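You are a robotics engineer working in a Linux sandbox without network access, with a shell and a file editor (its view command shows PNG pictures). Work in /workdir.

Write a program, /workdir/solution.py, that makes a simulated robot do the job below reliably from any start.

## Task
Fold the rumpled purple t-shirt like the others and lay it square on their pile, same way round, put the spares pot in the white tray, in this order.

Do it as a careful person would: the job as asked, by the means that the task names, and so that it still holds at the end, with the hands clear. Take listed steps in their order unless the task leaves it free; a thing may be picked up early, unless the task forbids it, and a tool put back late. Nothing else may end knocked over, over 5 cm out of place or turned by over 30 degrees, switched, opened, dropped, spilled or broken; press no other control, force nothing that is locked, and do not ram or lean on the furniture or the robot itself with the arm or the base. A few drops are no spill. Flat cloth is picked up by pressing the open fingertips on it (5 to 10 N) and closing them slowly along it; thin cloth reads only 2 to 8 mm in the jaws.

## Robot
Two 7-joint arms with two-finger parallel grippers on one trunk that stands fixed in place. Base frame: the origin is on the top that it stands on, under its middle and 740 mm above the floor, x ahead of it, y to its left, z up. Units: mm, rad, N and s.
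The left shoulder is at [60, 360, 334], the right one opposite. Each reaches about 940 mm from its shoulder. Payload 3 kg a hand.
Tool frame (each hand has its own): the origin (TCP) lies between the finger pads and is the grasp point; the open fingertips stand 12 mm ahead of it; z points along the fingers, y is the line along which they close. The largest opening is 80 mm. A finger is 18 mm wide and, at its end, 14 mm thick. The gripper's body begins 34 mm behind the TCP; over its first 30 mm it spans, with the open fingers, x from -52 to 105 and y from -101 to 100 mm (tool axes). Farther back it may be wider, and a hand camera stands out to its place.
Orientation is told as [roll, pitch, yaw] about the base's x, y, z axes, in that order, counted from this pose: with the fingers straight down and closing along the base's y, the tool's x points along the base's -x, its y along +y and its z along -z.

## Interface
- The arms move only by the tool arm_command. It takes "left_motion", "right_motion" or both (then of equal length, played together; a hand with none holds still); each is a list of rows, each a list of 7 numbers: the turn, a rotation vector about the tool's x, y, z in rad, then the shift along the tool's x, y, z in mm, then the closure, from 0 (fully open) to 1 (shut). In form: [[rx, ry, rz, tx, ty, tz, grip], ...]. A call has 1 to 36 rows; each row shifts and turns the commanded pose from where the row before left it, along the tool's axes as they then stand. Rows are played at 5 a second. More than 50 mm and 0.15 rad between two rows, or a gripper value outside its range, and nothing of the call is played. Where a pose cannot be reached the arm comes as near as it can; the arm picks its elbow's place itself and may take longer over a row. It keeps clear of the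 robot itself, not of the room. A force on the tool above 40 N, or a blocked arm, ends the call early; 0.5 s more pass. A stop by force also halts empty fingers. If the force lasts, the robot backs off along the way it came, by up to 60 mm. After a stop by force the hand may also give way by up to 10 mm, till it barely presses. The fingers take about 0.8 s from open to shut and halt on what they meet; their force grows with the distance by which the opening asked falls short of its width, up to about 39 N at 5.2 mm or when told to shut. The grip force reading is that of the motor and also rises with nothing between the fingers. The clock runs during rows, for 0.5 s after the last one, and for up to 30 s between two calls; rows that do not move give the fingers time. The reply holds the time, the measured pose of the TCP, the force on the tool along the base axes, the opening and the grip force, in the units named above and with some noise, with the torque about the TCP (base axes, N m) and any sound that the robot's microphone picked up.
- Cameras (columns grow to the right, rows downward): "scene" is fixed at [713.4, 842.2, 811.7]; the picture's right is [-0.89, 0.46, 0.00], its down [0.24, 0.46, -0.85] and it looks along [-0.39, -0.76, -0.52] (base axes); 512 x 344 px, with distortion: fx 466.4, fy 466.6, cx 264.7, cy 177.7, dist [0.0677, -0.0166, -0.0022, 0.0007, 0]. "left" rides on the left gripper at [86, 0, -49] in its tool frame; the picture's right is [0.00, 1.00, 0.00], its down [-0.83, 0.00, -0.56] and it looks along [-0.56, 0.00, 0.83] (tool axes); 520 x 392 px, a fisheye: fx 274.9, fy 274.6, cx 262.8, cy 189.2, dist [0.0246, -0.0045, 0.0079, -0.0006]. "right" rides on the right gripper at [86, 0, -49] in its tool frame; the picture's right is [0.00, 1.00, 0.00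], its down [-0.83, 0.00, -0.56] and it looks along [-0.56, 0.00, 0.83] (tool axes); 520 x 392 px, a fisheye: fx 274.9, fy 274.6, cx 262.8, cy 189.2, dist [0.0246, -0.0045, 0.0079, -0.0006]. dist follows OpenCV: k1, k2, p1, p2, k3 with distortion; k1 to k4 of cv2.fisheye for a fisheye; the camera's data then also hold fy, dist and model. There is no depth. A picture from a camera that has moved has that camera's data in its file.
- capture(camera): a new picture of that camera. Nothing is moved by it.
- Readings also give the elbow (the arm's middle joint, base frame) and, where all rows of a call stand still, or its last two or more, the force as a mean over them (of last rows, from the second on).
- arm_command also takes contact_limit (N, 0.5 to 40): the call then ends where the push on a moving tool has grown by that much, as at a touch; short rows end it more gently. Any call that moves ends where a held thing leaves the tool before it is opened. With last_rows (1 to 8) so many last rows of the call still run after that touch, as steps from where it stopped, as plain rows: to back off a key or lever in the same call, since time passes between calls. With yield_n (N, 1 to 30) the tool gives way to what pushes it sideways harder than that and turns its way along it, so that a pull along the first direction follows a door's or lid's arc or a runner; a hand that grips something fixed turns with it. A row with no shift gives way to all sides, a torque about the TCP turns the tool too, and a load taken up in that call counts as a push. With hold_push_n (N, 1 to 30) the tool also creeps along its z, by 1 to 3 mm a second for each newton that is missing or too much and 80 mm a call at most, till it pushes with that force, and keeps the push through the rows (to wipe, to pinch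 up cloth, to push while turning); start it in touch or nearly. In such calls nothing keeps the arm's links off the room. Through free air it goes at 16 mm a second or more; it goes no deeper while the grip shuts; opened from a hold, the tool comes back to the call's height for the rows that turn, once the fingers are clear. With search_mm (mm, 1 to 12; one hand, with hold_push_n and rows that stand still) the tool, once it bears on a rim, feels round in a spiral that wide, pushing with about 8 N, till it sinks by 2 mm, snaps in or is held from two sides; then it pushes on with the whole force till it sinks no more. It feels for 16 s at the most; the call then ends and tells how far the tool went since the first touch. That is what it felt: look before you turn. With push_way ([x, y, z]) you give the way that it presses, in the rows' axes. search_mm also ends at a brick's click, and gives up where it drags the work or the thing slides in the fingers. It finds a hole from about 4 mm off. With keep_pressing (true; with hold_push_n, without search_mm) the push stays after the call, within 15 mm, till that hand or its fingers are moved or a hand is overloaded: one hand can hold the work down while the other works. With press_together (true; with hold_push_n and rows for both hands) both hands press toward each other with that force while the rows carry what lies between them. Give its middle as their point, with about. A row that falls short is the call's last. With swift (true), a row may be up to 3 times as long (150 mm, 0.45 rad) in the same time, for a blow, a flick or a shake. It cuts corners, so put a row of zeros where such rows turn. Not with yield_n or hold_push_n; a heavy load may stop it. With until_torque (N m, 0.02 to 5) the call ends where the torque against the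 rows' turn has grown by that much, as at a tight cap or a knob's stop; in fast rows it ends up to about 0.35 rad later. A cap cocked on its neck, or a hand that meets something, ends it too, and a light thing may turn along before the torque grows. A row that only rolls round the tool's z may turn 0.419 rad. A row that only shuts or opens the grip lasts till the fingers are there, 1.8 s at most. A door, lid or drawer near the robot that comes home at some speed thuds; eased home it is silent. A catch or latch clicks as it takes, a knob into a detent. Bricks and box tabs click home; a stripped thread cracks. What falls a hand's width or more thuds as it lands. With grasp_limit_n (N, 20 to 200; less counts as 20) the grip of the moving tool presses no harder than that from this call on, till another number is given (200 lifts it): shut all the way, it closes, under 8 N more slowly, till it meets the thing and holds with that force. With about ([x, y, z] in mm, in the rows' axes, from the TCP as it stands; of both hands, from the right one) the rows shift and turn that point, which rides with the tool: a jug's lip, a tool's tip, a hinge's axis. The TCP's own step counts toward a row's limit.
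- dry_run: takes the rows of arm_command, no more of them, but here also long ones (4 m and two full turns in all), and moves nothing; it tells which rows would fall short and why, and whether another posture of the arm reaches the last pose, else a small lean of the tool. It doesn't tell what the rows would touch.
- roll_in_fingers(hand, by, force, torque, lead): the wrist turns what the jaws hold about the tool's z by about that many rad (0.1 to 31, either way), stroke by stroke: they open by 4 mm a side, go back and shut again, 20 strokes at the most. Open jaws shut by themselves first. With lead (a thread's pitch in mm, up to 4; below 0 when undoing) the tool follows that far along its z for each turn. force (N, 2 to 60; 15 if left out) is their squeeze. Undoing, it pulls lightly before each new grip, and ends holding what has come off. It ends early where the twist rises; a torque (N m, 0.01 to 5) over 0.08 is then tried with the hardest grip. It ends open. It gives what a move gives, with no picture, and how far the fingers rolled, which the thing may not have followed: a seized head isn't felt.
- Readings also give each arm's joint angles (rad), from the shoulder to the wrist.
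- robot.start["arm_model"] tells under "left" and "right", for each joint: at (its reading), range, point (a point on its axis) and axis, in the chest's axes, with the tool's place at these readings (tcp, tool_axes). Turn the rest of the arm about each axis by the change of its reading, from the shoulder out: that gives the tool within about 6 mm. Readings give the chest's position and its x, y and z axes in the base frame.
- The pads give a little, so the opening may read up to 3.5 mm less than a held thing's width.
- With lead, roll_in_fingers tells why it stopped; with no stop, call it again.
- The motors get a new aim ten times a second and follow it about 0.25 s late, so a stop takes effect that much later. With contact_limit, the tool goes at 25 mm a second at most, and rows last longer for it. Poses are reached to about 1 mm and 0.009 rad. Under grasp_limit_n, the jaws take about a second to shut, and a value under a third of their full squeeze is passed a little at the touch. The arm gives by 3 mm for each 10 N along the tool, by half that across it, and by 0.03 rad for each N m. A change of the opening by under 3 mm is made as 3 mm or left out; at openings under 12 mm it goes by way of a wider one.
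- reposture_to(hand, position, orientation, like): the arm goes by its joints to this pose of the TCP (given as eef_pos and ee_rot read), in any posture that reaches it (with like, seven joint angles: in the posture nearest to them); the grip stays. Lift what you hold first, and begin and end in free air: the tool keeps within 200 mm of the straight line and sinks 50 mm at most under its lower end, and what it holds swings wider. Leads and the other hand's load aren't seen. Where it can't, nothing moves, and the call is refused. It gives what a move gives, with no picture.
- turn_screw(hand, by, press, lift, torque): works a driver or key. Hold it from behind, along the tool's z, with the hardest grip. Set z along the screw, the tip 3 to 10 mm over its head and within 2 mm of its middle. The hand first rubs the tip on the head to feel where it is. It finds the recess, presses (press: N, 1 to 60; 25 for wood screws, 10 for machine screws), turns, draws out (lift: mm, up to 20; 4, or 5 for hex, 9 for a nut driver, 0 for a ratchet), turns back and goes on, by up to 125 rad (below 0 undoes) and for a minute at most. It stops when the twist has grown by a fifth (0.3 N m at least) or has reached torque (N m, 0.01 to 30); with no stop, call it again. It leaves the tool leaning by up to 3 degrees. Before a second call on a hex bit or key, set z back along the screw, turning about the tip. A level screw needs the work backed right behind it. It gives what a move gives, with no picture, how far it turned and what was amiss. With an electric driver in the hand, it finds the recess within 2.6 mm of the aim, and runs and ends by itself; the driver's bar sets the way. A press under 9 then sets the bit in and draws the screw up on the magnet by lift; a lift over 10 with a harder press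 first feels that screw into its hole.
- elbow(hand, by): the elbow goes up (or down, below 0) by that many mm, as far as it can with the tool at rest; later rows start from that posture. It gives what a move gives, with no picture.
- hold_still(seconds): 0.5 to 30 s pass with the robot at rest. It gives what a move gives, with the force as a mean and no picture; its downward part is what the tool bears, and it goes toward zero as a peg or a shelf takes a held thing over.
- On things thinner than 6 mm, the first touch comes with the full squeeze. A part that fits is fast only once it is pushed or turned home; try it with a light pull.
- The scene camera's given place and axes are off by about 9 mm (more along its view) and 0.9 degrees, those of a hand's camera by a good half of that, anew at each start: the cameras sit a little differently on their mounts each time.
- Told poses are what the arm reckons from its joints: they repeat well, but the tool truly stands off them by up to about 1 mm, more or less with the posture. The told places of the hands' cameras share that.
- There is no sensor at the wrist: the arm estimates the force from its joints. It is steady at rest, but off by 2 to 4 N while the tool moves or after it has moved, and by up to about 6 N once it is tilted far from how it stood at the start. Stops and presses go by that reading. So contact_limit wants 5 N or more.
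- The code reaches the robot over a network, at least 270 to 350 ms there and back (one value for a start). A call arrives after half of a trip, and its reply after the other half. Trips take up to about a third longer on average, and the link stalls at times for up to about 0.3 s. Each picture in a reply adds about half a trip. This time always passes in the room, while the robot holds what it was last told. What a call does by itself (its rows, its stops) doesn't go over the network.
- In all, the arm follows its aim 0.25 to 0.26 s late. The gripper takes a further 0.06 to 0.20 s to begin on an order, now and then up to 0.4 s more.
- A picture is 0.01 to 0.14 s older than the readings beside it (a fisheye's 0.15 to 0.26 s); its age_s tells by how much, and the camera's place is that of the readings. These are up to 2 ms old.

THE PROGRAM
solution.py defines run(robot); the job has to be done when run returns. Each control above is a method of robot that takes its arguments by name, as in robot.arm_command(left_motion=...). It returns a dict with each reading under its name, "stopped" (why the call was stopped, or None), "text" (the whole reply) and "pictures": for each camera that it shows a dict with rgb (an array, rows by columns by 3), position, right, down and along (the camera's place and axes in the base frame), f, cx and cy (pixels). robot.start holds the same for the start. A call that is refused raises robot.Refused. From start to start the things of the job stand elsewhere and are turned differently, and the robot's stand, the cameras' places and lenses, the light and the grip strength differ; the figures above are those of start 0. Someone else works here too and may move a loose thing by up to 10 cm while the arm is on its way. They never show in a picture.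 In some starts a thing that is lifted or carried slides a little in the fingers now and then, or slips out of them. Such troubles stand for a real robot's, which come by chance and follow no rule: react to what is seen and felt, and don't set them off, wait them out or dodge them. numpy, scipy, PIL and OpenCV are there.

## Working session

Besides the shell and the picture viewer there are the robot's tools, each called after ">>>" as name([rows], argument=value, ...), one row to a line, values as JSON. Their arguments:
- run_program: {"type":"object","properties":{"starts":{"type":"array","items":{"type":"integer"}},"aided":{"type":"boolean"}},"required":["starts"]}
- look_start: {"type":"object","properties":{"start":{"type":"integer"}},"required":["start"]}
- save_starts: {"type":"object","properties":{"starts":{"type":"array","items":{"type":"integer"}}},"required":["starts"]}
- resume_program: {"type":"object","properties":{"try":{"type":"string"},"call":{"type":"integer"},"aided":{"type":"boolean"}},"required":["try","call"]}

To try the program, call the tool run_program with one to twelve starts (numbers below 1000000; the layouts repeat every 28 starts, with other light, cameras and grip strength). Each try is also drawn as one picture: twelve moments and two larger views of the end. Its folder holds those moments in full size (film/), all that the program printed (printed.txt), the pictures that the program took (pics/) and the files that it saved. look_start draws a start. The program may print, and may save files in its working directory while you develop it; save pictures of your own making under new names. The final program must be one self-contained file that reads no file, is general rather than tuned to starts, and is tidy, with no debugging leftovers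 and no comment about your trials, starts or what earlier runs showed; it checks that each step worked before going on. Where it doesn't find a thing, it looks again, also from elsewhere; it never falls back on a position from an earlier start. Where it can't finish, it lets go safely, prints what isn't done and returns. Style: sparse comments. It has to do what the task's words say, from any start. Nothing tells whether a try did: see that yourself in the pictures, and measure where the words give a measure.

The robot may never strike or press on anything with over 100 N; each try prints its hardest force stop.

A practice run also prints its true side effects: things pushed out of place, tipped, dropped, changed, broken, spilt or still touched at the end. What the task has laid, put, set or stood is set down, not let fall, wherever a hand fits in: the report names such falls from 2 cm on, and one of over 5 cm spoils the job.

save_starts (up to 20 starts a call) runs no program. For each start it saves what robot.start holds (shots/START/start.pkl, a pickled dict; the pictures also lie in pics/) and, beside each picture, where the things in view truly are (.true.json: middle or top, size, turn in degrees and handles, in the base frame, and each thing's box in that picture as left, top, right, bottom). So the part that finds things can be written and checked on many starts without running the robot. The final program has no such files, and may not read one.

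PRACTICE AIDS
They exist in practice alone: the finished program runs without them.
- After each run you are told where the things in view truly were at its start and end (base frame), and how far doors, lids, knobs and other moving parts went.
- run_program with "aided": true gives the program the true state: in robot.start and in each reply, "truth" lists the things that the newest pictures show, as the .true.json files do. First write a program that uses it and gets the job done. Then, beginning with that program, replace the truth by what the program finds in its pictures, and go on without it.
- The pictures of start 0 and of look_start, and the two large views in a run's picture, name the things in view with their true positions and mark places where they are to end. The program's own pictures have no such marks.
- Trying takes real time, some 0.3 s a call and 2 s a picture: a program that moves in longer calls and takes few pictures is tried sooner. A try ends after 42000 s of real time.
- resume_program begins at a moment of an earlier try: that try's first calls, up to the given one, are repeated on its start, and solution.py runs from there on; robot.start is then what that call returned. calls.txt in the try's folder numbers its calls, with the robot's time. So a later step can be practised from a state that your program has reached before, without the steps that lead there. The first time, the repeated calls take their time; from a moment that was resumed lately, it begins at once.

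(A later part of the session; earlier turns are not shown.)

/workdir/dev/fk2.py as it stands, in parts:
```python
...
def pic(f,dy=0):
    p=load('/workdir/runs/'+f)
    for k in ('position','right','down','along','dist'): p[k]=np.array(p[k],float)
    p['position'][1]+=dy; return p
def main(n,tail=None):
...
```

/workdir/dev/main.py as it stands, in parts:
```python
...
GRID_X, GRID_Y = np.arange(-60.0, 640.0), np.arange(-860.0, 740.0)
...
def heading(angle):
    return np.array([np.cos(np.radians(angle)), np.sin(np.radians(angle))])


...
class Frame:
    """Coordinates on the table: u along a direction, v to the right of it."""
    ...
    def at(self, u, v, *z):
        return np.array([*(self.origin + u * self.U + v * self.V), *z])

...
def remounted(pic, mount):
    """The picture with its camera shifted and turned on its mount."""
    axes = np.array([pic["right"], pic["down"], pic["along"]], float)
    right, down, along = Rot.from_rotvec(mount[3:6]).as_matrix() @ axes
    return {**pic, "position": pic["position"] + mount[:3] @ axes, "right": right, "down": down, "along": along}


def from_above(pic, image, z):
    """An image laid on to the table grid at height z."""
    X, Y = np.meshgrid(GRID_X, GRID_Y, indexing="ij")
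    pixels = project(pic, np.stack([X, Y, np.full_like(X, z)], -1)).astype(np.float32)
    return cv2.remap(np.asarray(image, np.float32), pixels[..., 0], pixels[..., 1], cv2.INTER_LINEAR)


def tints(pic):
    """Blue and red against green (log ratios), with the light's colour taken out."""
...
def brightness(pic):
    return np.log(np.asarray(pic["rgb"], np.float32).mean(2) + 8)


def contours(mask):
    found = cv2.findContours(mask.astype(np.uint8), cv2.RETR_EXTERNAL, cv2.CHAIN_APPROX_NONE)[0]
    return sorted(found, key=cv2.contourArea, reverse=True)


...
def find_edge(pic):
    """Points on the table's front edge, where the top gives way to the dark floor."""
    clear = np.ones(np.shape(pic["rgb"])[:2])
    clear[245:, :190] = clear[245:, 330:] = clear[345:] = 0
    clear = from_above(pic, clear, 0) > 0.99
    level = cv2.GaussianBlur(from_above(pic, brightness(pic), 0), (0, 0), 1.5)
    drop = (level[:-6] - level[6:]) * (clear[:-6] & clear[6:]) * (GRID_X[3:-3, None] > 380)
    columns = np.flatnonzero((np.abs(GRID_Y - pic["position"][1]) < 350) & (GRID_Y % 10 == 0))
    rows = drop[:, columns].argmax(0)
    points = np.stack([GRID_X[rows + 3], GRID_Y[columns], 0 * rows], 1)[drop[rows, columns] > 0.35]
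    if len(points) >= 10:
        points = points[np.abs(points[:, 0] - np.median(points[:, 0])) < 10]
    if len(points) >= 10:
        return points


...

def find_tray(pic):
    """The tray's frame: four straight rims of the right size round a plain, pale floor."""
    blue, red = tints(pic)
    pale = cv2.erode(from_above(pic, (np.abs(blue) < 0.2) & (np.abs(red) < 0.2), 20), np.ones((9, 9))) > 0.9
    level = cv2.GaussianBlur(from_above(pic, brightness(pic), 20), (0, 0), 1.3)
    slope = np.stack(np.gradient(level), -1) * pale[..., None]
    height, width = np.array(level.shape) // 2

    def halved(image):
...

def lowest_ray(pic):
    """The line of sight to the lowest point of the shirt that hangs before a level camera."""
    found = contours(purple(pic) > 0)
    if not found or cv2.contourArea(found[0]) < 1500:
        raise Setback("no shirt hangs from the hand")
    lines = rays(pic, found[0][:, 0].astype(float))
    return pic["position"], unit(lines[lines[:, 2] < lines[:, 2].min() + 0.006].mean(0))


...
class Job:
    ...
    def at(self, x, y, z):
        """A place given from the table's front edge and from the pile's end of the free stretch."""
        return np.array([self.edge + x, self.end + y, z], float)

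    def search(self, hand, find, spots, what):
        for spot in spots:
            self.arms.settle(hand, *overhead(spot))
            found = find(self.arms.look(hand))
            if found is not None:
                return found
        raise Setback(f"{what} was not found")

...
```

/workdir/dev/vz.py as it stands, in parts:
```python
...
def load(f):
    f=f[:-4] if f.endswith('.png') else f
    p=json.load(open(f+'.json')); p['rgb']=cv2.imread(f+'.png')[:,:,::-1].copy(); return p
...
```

View /tmp/a.png

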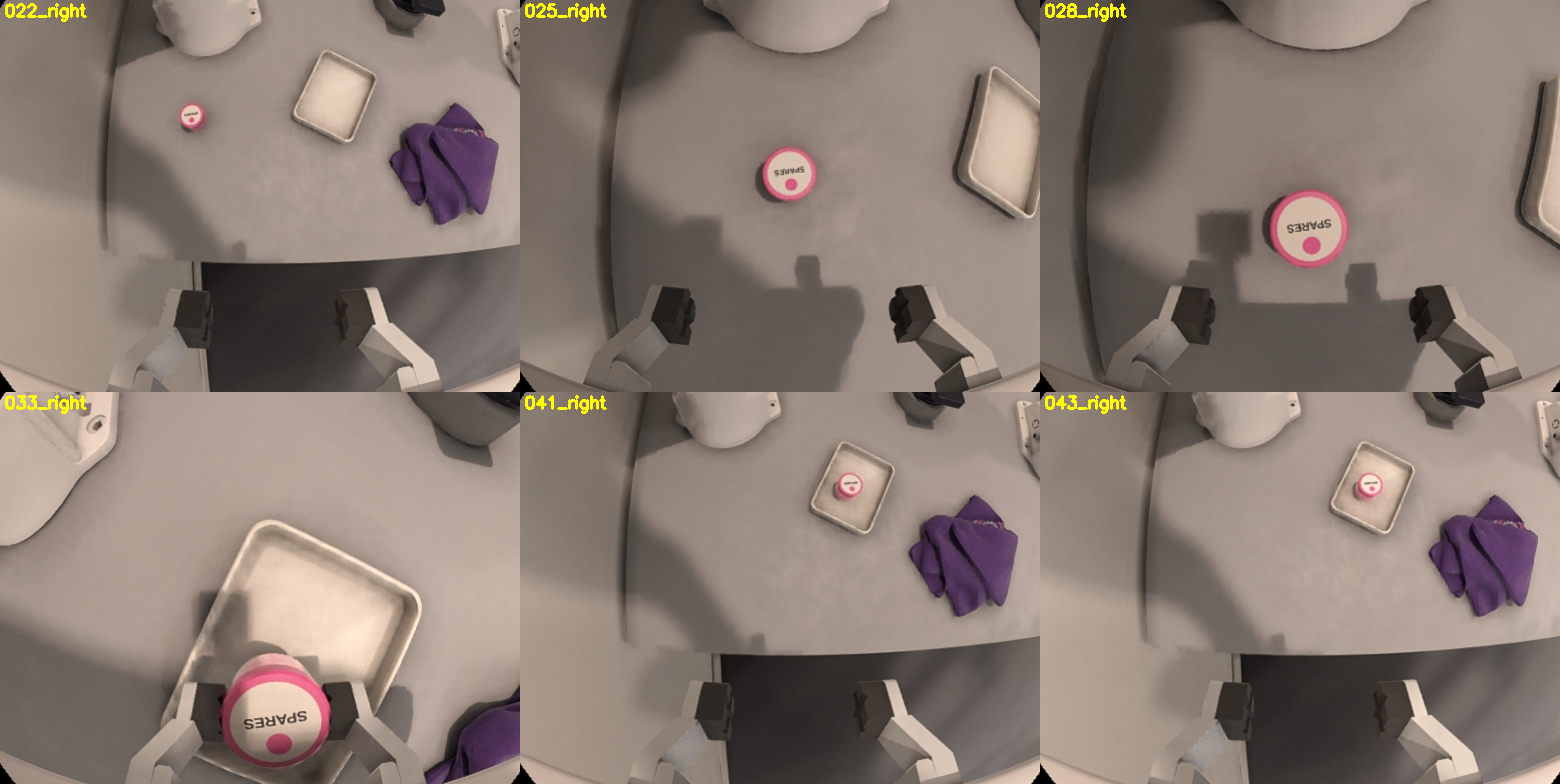

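```bash
cd /workdir/dev; python3 - <<'E'
s=open('main.py').read()
def rep(a,b,n=1):
    global s
    assert s.count(a)>=1,a
    s=s.replace(a,b,n)
rep('''def contours(mask):''','''def past_gripper(pic):
    """Where the picture shows the room rather than the hand's own fingers."""
    clear = np.ones(pic["rgb"].shape[:2])
    clear[275:, :205] = clear[275:, 315:] = clear[345:] = 0
    return clear


def contours(mask):''')
rep('''    clear = np.ones(np.shape(pic["rgb"])[:2])
    clear[245:, :190] = clear[245:, 330:] = clear[345:] = 0
    clear = from_above(pic, clear, 0) > 0.99
''','''    clear = cv2.erode(from_above(pic, past_gripper(pic), 0), np.ones((21, 21))) > 0.99
''')
i=s.index('def find_tray(pic):'); j=s.index('def lowest_ray')
s=s[:i]+'''def find_tray(pic, rims=4):
    """The tray's frame: so many straight rims of the right size round a plain, pale floor."""
    blue, red = tints(pic)
    pale = (np.abs(blue) < 0.2) & (np.abs(red) < 0.2)
    pale = cv2.erode(from_above(pic, pale * past_gripper(pic), 20), np.ones((9, 9))) > 0.9
    pink = from_above(pic, (red > 0.25) & (red > blue + 0.12) & (blue > 0.03), 20) > 0.5
    by_pot = cv2.dilate(pink.astype(np.uint8), np.ones((25, 25))) > 0
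    level = cv2.GaussianBlur(from_above(pic, brightness(pic), 20), (0, 0), 1.3)
    slope = np.stack(np.gradient(level), -1) * pale[..., None]
    height, width = np.array(level.shape) // 2

    def halved(image):
        return np.pad(cv2.resize(image.astype(np.float32), (width, height), interpolation=cv2.INTER_AREA), 45)

    def mean_at(image, offsets):
        corners = np.round(np.array(offsets) / 2).astype(int) + 45
        return sum(image[i:i + height, j:j + width] for i, j in corners) / len(offsets)

    busy = halved((np.minimum(norm(slope, axis=2) / 0.02, 1) + ~pale) * ~by_pot)
    best, tray = 0.0, None
    for angle in range(0, 180, 4):
        f, steps = Frame((0, 0), heading(angle)), np.linspace(-1, 1, 7)
        rim = halved(np.clip((np.abs(slope @ f.U) - np.abs(slope @ f.V)) / 0.015, -1, 1))
        rim = cv2.GaussianBlur(rim, (0, 0), 1)
        sides = [mean_at(rim, [f.at(u, 34 * t) for t in steps]) for u in (-62, 62)]
        sides += [-mean_at(rim, [f.at(48 * t, v) for t in steps]) for v in (-47, 47)]
        sides = np.sort(sides, 0)[-rims:]
        floor = mean_at(busy, [f.at(u, v) for u in (-32, 0, 32) for v in (-18, 0, 18)])
        score = (sides.mean(0) + sides[0] - floor) / 2
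        i, j = np.unravel_index(score.argmax(), score.shape)
        if score[i, j] > best:
            best, tray = score[i, j], Frame((GRID_X[2 * i], GRID_Y[2 * j]), f.U)
    log("   tray", float(best), tray and tray.origin)  #D
    return tray


'''+s[j:]
open('main.py','w').write(s)
E
cat > t3.py <<'E'
from fk2 import *
exec(open('/workdir/dev/main.py').read())
import re
def log(*a):
    global LAST; LAST=a
for s in (0,4,7,12,14,16,20,22,23,25,27):
    T={}
    for f in glob.glob(f'/workdir/shots/{s}/pics/*.true.json'):
        for t in json.load(open(f))['things']: T[t['name']]=t
    c=np.array(T['order tray']['top'][:2])
    m=np.array(eval(re.search(r"mount (.*)",open(f'/workdir/runs/022_start{s}/log.txt').read())[1])['right'])
    out=[]; P=[pic(f[14:]) for f in sorted(glob.glob(f'/workdir/runs/022_start{s}/pics/*_right.png'))[5:]]
    k=[i for i,p in enumerate(P) if 145<p['position'][2]<156][-1]
    for p,r in [(P[0],4),(P[k],3),(P[k],2),(P[k-1],3),(P[k-2],3)]+[(p,4) for p in P[k+1:k+4]]:
        find_tray(remounted(p,m),r); out.append('%.2f%s'%(LAST[1],(LAST[2]-c).astype(int)) if LAST[2] is not None else '-')
    print(s,' '.join(out))
E
python3 t3.py
```

```text
0 0.76[ 1 -7] 0.40[-57 -75] 0.77[-3 -1] 0.26[-341  131] 0.54[-271  139] 0.82[ 3 -7] 0.81[ 3 -7]
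4 0.64[12 -7] 0.45[-94 -35] 0.86[ 0 -3] 0.35[ 92 245] 0.58[ 0 13] 0.70[ 8 -7] 0.75[ 2 -3] 0.67[-2 -1]
7 0.72[ 0 -1] 0.41[ 8 -1] 0.54[ 0 -7] 0.18[-226 -195] 0.34[-188  -31] 0.76[-4 -7] 0.74[-4 -7] 0.76[-2 -3]
12 0.80[ 6 -6] 0.38[-100 -126] 0.72[-2 -4] 0.42[-262   42] 0.45[-280   46] 0.80[ 6 -4] 0.79[ 6 -6] 0.66[2 2]
14 0.67[-6 -6] 0.26[-2 -4] 0.70[-2 -4] 0.17[-266   18] 0.78[-182   68] 0.61[ 2 -2] 0.71[-2  2] 0.77[ 0 -6]
16 0.78[-2 -3] 0.47[-6 -1] 0.66[-4  1] 0.33[-360   97] 0.68[-424  329] 0.78[-4 -3] 0.79[-4 -3]
20 0.70[ 0 -7] 0.35[-82 -83] 0.64[-80 -81] 0.60[  18 -329] 0.76[  0 -15] 0.73[ 0 -7] 0.72[-4 -7] 0.73[-8 -5]
22 0.71[-2 -1] 0.40[-8 -1] 0.77[-8 -3] 0.54[-244 -175] 0.52[-138   77] 0.73[-2 -1] 0.79[0 5] 0.72[-4 -9]
23 0.68[11 -6] 0.53[-5  0] 0.64[ -59 -108] 0.33[ -59 -106] 0.67[ -59 -100] 0.80[ 1 -4] 0.81[ 1 -4] 0.78[ 1 -2]
25 0.80[3 1] 0.39[-105   -3] 0.76[-7 -1] 0.37[-13  -1] 0.85[-9  7] 0.84[-1 -1] 0.84[-1 -1]
27 0.77[  7 -11] 0.42[-67 -87] 0.63[-5 -9] 0.41[ -11 -239] 0.76[  3 -21] 0.84[  7 -11] 0.83[  7 -11]
```

```bash
cd /workdir; ls; ls dev; wc -l dev/main.py; cat dev/build.sh; sed -n 1,330p dev/main.py
```

```text
dev
pics
runs
shots
solution.py
start0
build.sh
cal.py
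cal2.py
cam.py
e1.py
e10.py
e11.py
e12.py
e13.py
e14.py
e2.py
e3.py
e4.py
e5.py
e6.py
e7.py
e8.py
e9.py
fake.py
fk.py
fk2.py
hangview.py
kin.py
last.sh
lib0.py
main.py
mont.py
t1.py
t2.py
t3.py
tail_dry.py
tail_pot.py
vis.py
vz.py
884 dev/main.py
#!/bin/bash
# build.sh [tail.py] : development build; build.sh final : without the #D lines
cd /workdir/dev
if [ "$1" = final ]; then grep -v '#D$' main.py > ../solution.py; else cat main.py $1 > ../solution.py; fi
python3 -m py_compile ../solution.py && rm -rf ../__pycache__; wc -l ../solution.py
"""Folds the rumpled t-shirt, lays it on the pile, then puts the spares pot in the white tray.

The shirt is hung from a sleeve, spread face down by one side, folded in three lengthwise and in
half across, and turned over on to the pile. Lengths are in mm, angles in degrees.
"""
import cv2
import numpy as np
from numpy.linalg import norm
from scipy.ndimage import gaussian_filter1d
from scipy.optimize import least_squares
from scipy.spatial.transform import Rotation as Rot

HANDS = ("left", "right")
SHOULDER = {"left": np.array([60.0, 360.0, 334.0]), "right": np.array([60.0, -360.0, 334.0])}
FINGERS_DOWN = np.diag([-1.0, 1.0, -1.0])
CAMERA_PLACE, CAMERA_TILT = np.array([86.0, 0.0, -49.0]), 34.0
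HAND_SPHERES = np.array([[0, -75, -60, 27], [0, -35, -60, 27], [0, 35, -60, 27], [0, 75, -60, 27],
                         [0, -45, -8, 14], [0, 45, -8, 14], [-36, 0, -55, 18], [88, 0, -50, 20],
                         [0, 0, -130, 46], [0, 0, -210, 52]], float)
GRID_X, GRID_Y = np.arange(-60.0, 640.0), np.arange(-860.0, 740.0)
UP = np.array([0.0, 0.0, 1.0])
AJAR, SHUT = 0.4, 1.0

SHIRT_LENGTH, SHIRT_HALF_WIDTH = 411.0, 140.0
SLEEVE_TIP = (-80.0, 240.0)  # from the neck, along and across the shirt
PILE_TOP = 41.0
POT_MIDDLE, POT_GRIP = 17.0, 25.0


def log(*a):  #D
    with open("log.txt", "a") as f:  #D
        print(*[np.round(x, 2).tolist() if isinstance(x, (np.ndarray, float)) else x for x in a], file=f)  #D
#D
#D
class Setback(Exception):
    """A step did not work."""


class Missed(Setback):
    """A grasp came up empty and disturbed nothing, so the step can be repeated."""


# ---------------------------------------------------------------- geometry

def unit(v):
    return np.asarray(v, float) / norm(v)


def heading(angle):
    return np.array([np.cos(np.radians(angle)), np.sin(np.radians(angle))])


def bearing(v):
    return np.degrees(np.arctan2(v[1], v[0]))


def farthest(points, direction):
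    return points[np.argmax(points @ direction)]


def turn(axis, angle):
    return Rot.from_rotvec(np.radians(angle) * np.asarray(axis, float)).as_matrix()


def tool(yaw=0.0, pitch=0.0, roll=0.0):
    """Turned about the vertical, then with the wrist leant to +x (pitch) and to -y (roll)."""
    return Rot.from_euler("zyx", [yaw, pitch, roll], degrees=True).as_matrix() @ FINGERS_DOWN


def pointing(fingers, camera_side=UP, spin=0.0):
    z = unit(fingers)
    x = unit(camera_side - z * (z @ camera_side))
    return np.stack([x, np.cross(z, x), z], 1) @ turn(UP, spin)


def leaning(way, lean):
    """Fingers down, with the camera and the wrist's lean toward a level direction."""
    way = np.array([*way, 0.0])
    return turn(np.cross(UP, way), lean) @ pointing(-UP, way)


def overhead(camera, tilt=0.0):
    Q = tool(0, CAMERA_TILT + tilt)
    return np.asarray(camera, float) - Q @ CAMERA_PLACE, Q, AJAR


def wrist_room(hand, p, Q):
    """How much farther the wrist is from the shoulder than in the fully bent arm."""
    joint = p - 210 * Q[:, 2] - SHOULDER[hand]
    to_elbow = 320 * UP + 0.3 * joint * [1, 1, 0] - joint
    return norm(joint + 88 * unit(to_elbow - Q[:, 2] * (to_elbow @ Q[:, 2]))) - 212


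def within_reach(hand, p, yaw, pitch):
    """The pose, moved and leant as far as needed for the arm to be neither too bent nor too straight."""
    aside = p[1] - SHOULDER[hand][1]
    p = np.array([max(p[0], SHOULDER[hand][0] + np.sqrt(max(0.0, 188 ** 2 - aside ** 2))), p[1], p[2]])
    while wrist_room(hand, p, tool(yaw, pitch)) < 15 and pitch < 45:
        pitch += 1
    while wrist_room(hand, p, tool(yaw, pitch)) > 470 and pitch > 0:
        pitch -= 1
    return p, tool(yaw, pitch)


def best_approach(p):
    """The right hand's leaning posture at p that keeps clearest of the post and of its own base."""
    def merit(azimuth):
        Q = turn(UP, azimuth) @ tool(0, 38)
        centres, radii = p + HAND_SPHERES[:, :3] @ Q.T, HAND_SPHERES[:, 3]
        post = norm(centres[:, :2], axis=1) - radii - np.where(centres[:, 2] < 130, 62, 22)
        base = norm((centres - SHOULDER["right"])[:, :2], axis=1) - radii - np.where(centres[:, 2] < 45, 90, 70)
        return min(post.min(), base.min(), wrist_room("right", p, Q), 50) - 0.1 * abs(azimuth)
    return turn(UP, max(range(-90, 91, 5), key=merit)) @ tool(0, 38)


class Frame:
    """Coordinates on the table: u along a direction, v to the right of it."""

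    def __init__(self, origin, along):
        self.origin, self.U = np.asarray(origin, float), unit(along)
        self.V = np.array([self.U[1], -self.U[0]])

    def at(self, u, v, *z):
        return np.array([*(self.origin + u * self.U + v * self.V), *z])

    def of(self, points):
        return (points - self.origin) @ self.U, (points - self.origin) @ self.V


# ---------------------------------------------------------------- cameras

def project(pic, points):
    d = np.asarray(points, float) - pic["position"]
    x, y, z = d @ pic["right"], d @ pic["down"], d @ pic["along"]
    r = np.hypot(x, y) + 1e-9
    t = np.arctan2(r, z)
    scale = t * np.polyval([*pic["dist"][::-1], 1], t * t) / r
    return np.stack([x * scale * pic["f"] + pic["cx"], y * scale * pic["fy"] + pic["cy"]], -1)


def rays(pic, pixels):
    a, b = (pixels[..., 0] - pic["cx"]) / pic["f"], (pixels[..., 1] - pic["cy"]) / pic["fy"]
    t = r = np.hypot(a, b) + 1e-9
    for _ in range(8):
        t = r / np.polyval([*pic["dist"][::-1], 1], t * t)
    local = np.stack([a / r * np.sin(t), b / r * np.sin(t), np.cos(t)], -1)
    return local @ np.array([pic["right"], pic["down"], pic["along"]])


def on_plane(pic, pixels, level, axis=2):
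    d = rays(pic, pixels)
    return pic["position"] + d * ((level - pic["position"][axis]) / d[..., axis])[..., None]


def remounted(pic, mount):
    """The picture with its camera shifted and turned on its mount."""
    axes = np.array([pic["right"], pic["down"], pic["along"]], float)
    right, down, along = Rot.from_rotvec(mount[3:6]).as_matrix() @ axes
    return {**pic, "position": pic["position"] + mount[:3] @ axes, "right": right, "down": down, "along": along}


def from_above(pic, image, z):
    """An image laid on to the table grid at height z."""
    X, Y = np.meshgrid(GRID_X, GRID_Y, indexing="ij")
    pixels = project(pic, np.stack([X, Y, np.full_like(X, z)], -1)).astype(np.float32)
    return cv2.remap(np.asarray(image, np.float32), pixels[..., 0], pixels[..., 1], cv2.INTER_LINEAR)


def tints(pic):
    """Blue and red against green (log ratios), with the light's colour taken out."""
    image = cv2.GaussianBlur(np.asarray(pic["rgb"], np.float32), (0, 0), 0.7) + 4
    r, g, b = np.moveaxis(np.log(image), 2, 0)
    blue, red = b - g, r - g
    pale = (image.mean(2) > 80) & (image.max(2) < 250) & (np.abs(blue) < 0.25) & (np.abs(red) < 0.3)
    if pale.sum() > 500:
        return blue - np.median(blue[pale]), red - np.median(red[pale])
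    return blue, red


def purple(pic):
    """Above zero where there is purple cloth."""
    blue, red = tints(pic)
    return np.minimum(blue, 1.8 * red) - 0.24


def brightness(pic):
    return np.log(np.asarray(pic["rgb"], np.float32).mean(2) + 8)


def past_gripper(pic):
    """Where the picture shows the room rather than the hand's own fingers."""
    clear = np.ones(pic["rgb"].shape[:2])
    clear[275:, :205] = clear[275:, 315:] = clear[345:] = 0
    return clear


def contours(mask):
    found = cv2.findContours(mask.astype(np.uint8), cv2.RETR_EXTERNAL, cv2.CHAIN_APPROX_NONE)[0]
    return sorted(found, key=cv2.contourArea, reverse=True)


def on_table(contour):
    return contour[:, 0, ::-1] + np.array([GRID_X[0], GRID_Y[0]])


# ---------------------------------------------------------------- finding things

def find_shirt(pic, y_limit, z=4.0):
    """The loose shirt's outline, counter-clockwise."""
    found = contours((from_above(pic, purple(pic), z) > 0) & (GRID_Y < y_limit))
    if found and cv2.contourArea(found[0]) > 8000:
        return on_table(found[0])


def find_cuff(outline):
    """A short straight edge between two square corners: each corner with its inward direction."""
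    if outline is None:
        return None
    ring = gaussian_filter1d(np.tile(outline, (3, 1)), 2, axis=0)
    walked = np.r_[0, np.cumsum(norm(np.diff(ring, axis=0), axis=1))]
    ring = np.stack([np.interp(np.arange(walked[-1]), walked, ring[:, k]) for k in (0, 1)], 1)
    best, cuff = 2.7, None
    for i in range(len(ring) // 3, 2 * len(ring) // 3):
        for j in range(i + 78, i + 100, 3):
            edge = Frame(ring[i + 7], ring[j - 7] - ring[i + 7])
            ends, sides = ring[[i - 3, j + 3]], [unit(ring[i - 17] - ring[i - 3]), unit(ring[j + 17] - ring[j + 3])]
            cost = np.abs(edge.of(ring[i + 7:j - 7])[1]).mean() + 3 * sum(norm(s + edge.V) for s in sides)
            if cost < best:
                best = cost
                cuff = [(p + s * edge.of(p)[1], unit(s + k * edge.U)) for p, s, k in zip(ends, sides, (1, -1))]
    log("   cuff", best)  #D
    return cuff


def find_print(pic, z):
    """The points of the heart that is printed on a shirt's front."""
    blue, red = tints(pic)
    cloth = from_above(pic, (np.minimum(blue, 1.8 * red) > 0.3) & (blue > red + 0.12), z) > 0.5
    rest = cv2.morphologyEx((~cloth).astype(np.uint8), cv2.MORPH_CLOSE, np.ones((11, 11)))
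    _, labels, stats, _ = cv2.connectedComponentsWithStats(rest)
    for label, (_, _, width, height, area) in enumerate(stats):
        if label and 5000 < area < 11000 and max(width, height) < 140:
            return np.argwhere(labels == label) + [GRID_X[0], GRID_Y[0]]


def find_heart(pic):
    heart = find_print(pic, PILE_TOP)
    return None if heart is None else heart.mean(0)


def find_pile(pic, top=PILE_TOP):
    """The pile's frame (u runs from the collars to the folded edges), its length and its width."""
    heart = find_print(pic, top)
    if heart is None:
        return None
    for contour in contours(from_above(pic, purple(pic), top - 8) > 0):
        outline = on_table(contour).astype(np.float32)
        if cv2.pointPolygonTest(outline, tuple(heart.mean(0)), False) > 0:
            a, b, c, _ = cv2.boxPoints(cv2.minAreaRect(outline))
            across, along = sorted((b - a, c - b), key=norm)
            if 190 < norm(along) < 270 and 150 < norm(across) < 230:
                to_tip = np.mean(((heart - heart.mean(0)) @ along) ** 3)
                log("   skew", float(to_tip / np.std(heart @ along) ** 3))  #D
                return Frame((a + c) / 2, along * np.sign(to_tip)), norm(along), norm(across)


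def find_edge(pic):
    """Points on the table's front edge, where the top gives way to the dark floor."""
    clear = cv2.erode(from_above(pic, past_gripper(pic), 0), np.ones((21, 21))) > 0.99
    level = cv2.GaussianBlur(from_above(pic, brightness(pic), 0), (0, 0), 1.5)
    drop = (level[:-6] - level[6:]) * (clear[:-6] & clear[6:]) * (GRID_X[3:-3, None] > 380)
    columns = np.flatnonzero((np.abs(GRID_Y - pic["position"][1]) < 350) & (GRID_Y % 10 == 0))
    rows = drop[:, columns].argmax(0)
    points = np.stack([GRID_X[rows + 3], GRID_Y[columns], 0 * rows], 1)[drop[rows, columns] > 0.35]
    if len(points) >= 10:
        points = points[np.abs(points[:, 0] - np.median(points[:, 0])) < 10]
    if len(points) >= 10:
        return points


def find_pot(pic):
    blue, red = tints(pic)
    on_shirt = cv2.blur(((purple(pic) > 0) & (blue > red)).astype(np.float32), (31, 31)) > 0.08
    pink = (red > 0.25) & (red > blue + 0.12) & (blue > 0.03) & ~on_shirt
    for contour in contours(cv2.morphologyEx(pink.astype(np.uint8), cv2.MORPH_CLOSE, np.ones((5, 5)))):
        m = cv2.moments(cv2.convexHull(contour))
        if m["m00"] > 20:
            place = on_plane(pic, np.array([m["m10"], m["m01"]]) / m["m00"], POT_MIDDLE)
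            sight = place - pic["position"]
            if 28 < np.sqrt(m["m00"]) * norm(sight) / pic["f"] < 52 and sight @ pic["along"] > 0:
                return place[:2]


def find_tray(pic, rims=4):
    """The tray's frame: so many straight rims of the right size round a plain, pale floor."""
    blue, red = tints(pic)
    pale = (np.abs(blue) < 0.2) & (np.abs(red) < 0.2)
    pale = cv2.erode(from_above(pic, pale * past_gripper(pic), 20), np.ones((9, 9))) > 0.9
    pink = from_above(pic, (red > 0.25) & (red > blue + 0.12) & (blue > 0.03), 20) > 0.5
    by_pot = cv2.dilate(pink.astype(np.uint8), np.ones((25, 25))) > 0
    level = cv2.GaussianBlur(from_above(pic, brightness(pic), 20), (0, 0), 1.3)
    slope = np.stack(np.gradient(level), -1) * pale[..., None]
    height, width = np.array(level.shape) // 2

    def halved(image):
        return np.pad(cv2.resize(image.astype(np.float32), (width, height), interpolation=cv2.INTER_AREA), 45)

    def mean_at(image, offsets):
        corners = np.round(np.array(offsets) / 2).astype(int) + 45
        return sum(image[i:i + height, j:j + width] for i, j in corners) / len(offsets)

    busy = halved((np.minimum(norm(slope, axis=2) / 0.02, 1) + ~pale) * ~by_pot)
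    best, tray = 0.0, None
    for angle in range(0, 180, 4):
        f, steps = Frame((0, 0), heading(angle)), np.linspace(-1, 1, 7)
        rim = halved(np.clip((np.abs(slope @ f.U) - np.abs(slope @ f.V)) / 0.015, -1, 1))
        rim = cv2.GaussianBlur(rim, (0, 0), 1)
        sides = [mean_at(rim, [f.at(u, 34 * t) for t in steps]) for u in (-62, 62)]
        sides += [-mean_at(rim, [f.at(48 * t, v) for t in steps]) for v in (-47, 47)]
        sides = np.sort(sides, 0)[-rims:]
        floor = mean_at(busy, [f.at(u, v) for u in (-32, 0, 32) for v in (-18, 0, 18)])
        score = (sides.mean(0) + sides[0] - floor) / 2
        i, j = np.unravel_index(score.argmax(), score.shape)
        if score[i, j] > best:
            best, tray = score[i, j], Frame((GRID_X[2 * i], GRID_Y[2 * j]), f.U)
    log("   tray", float(best), tray and tray.origin)  #D
    return tray


def lowest_ray(pic):
```

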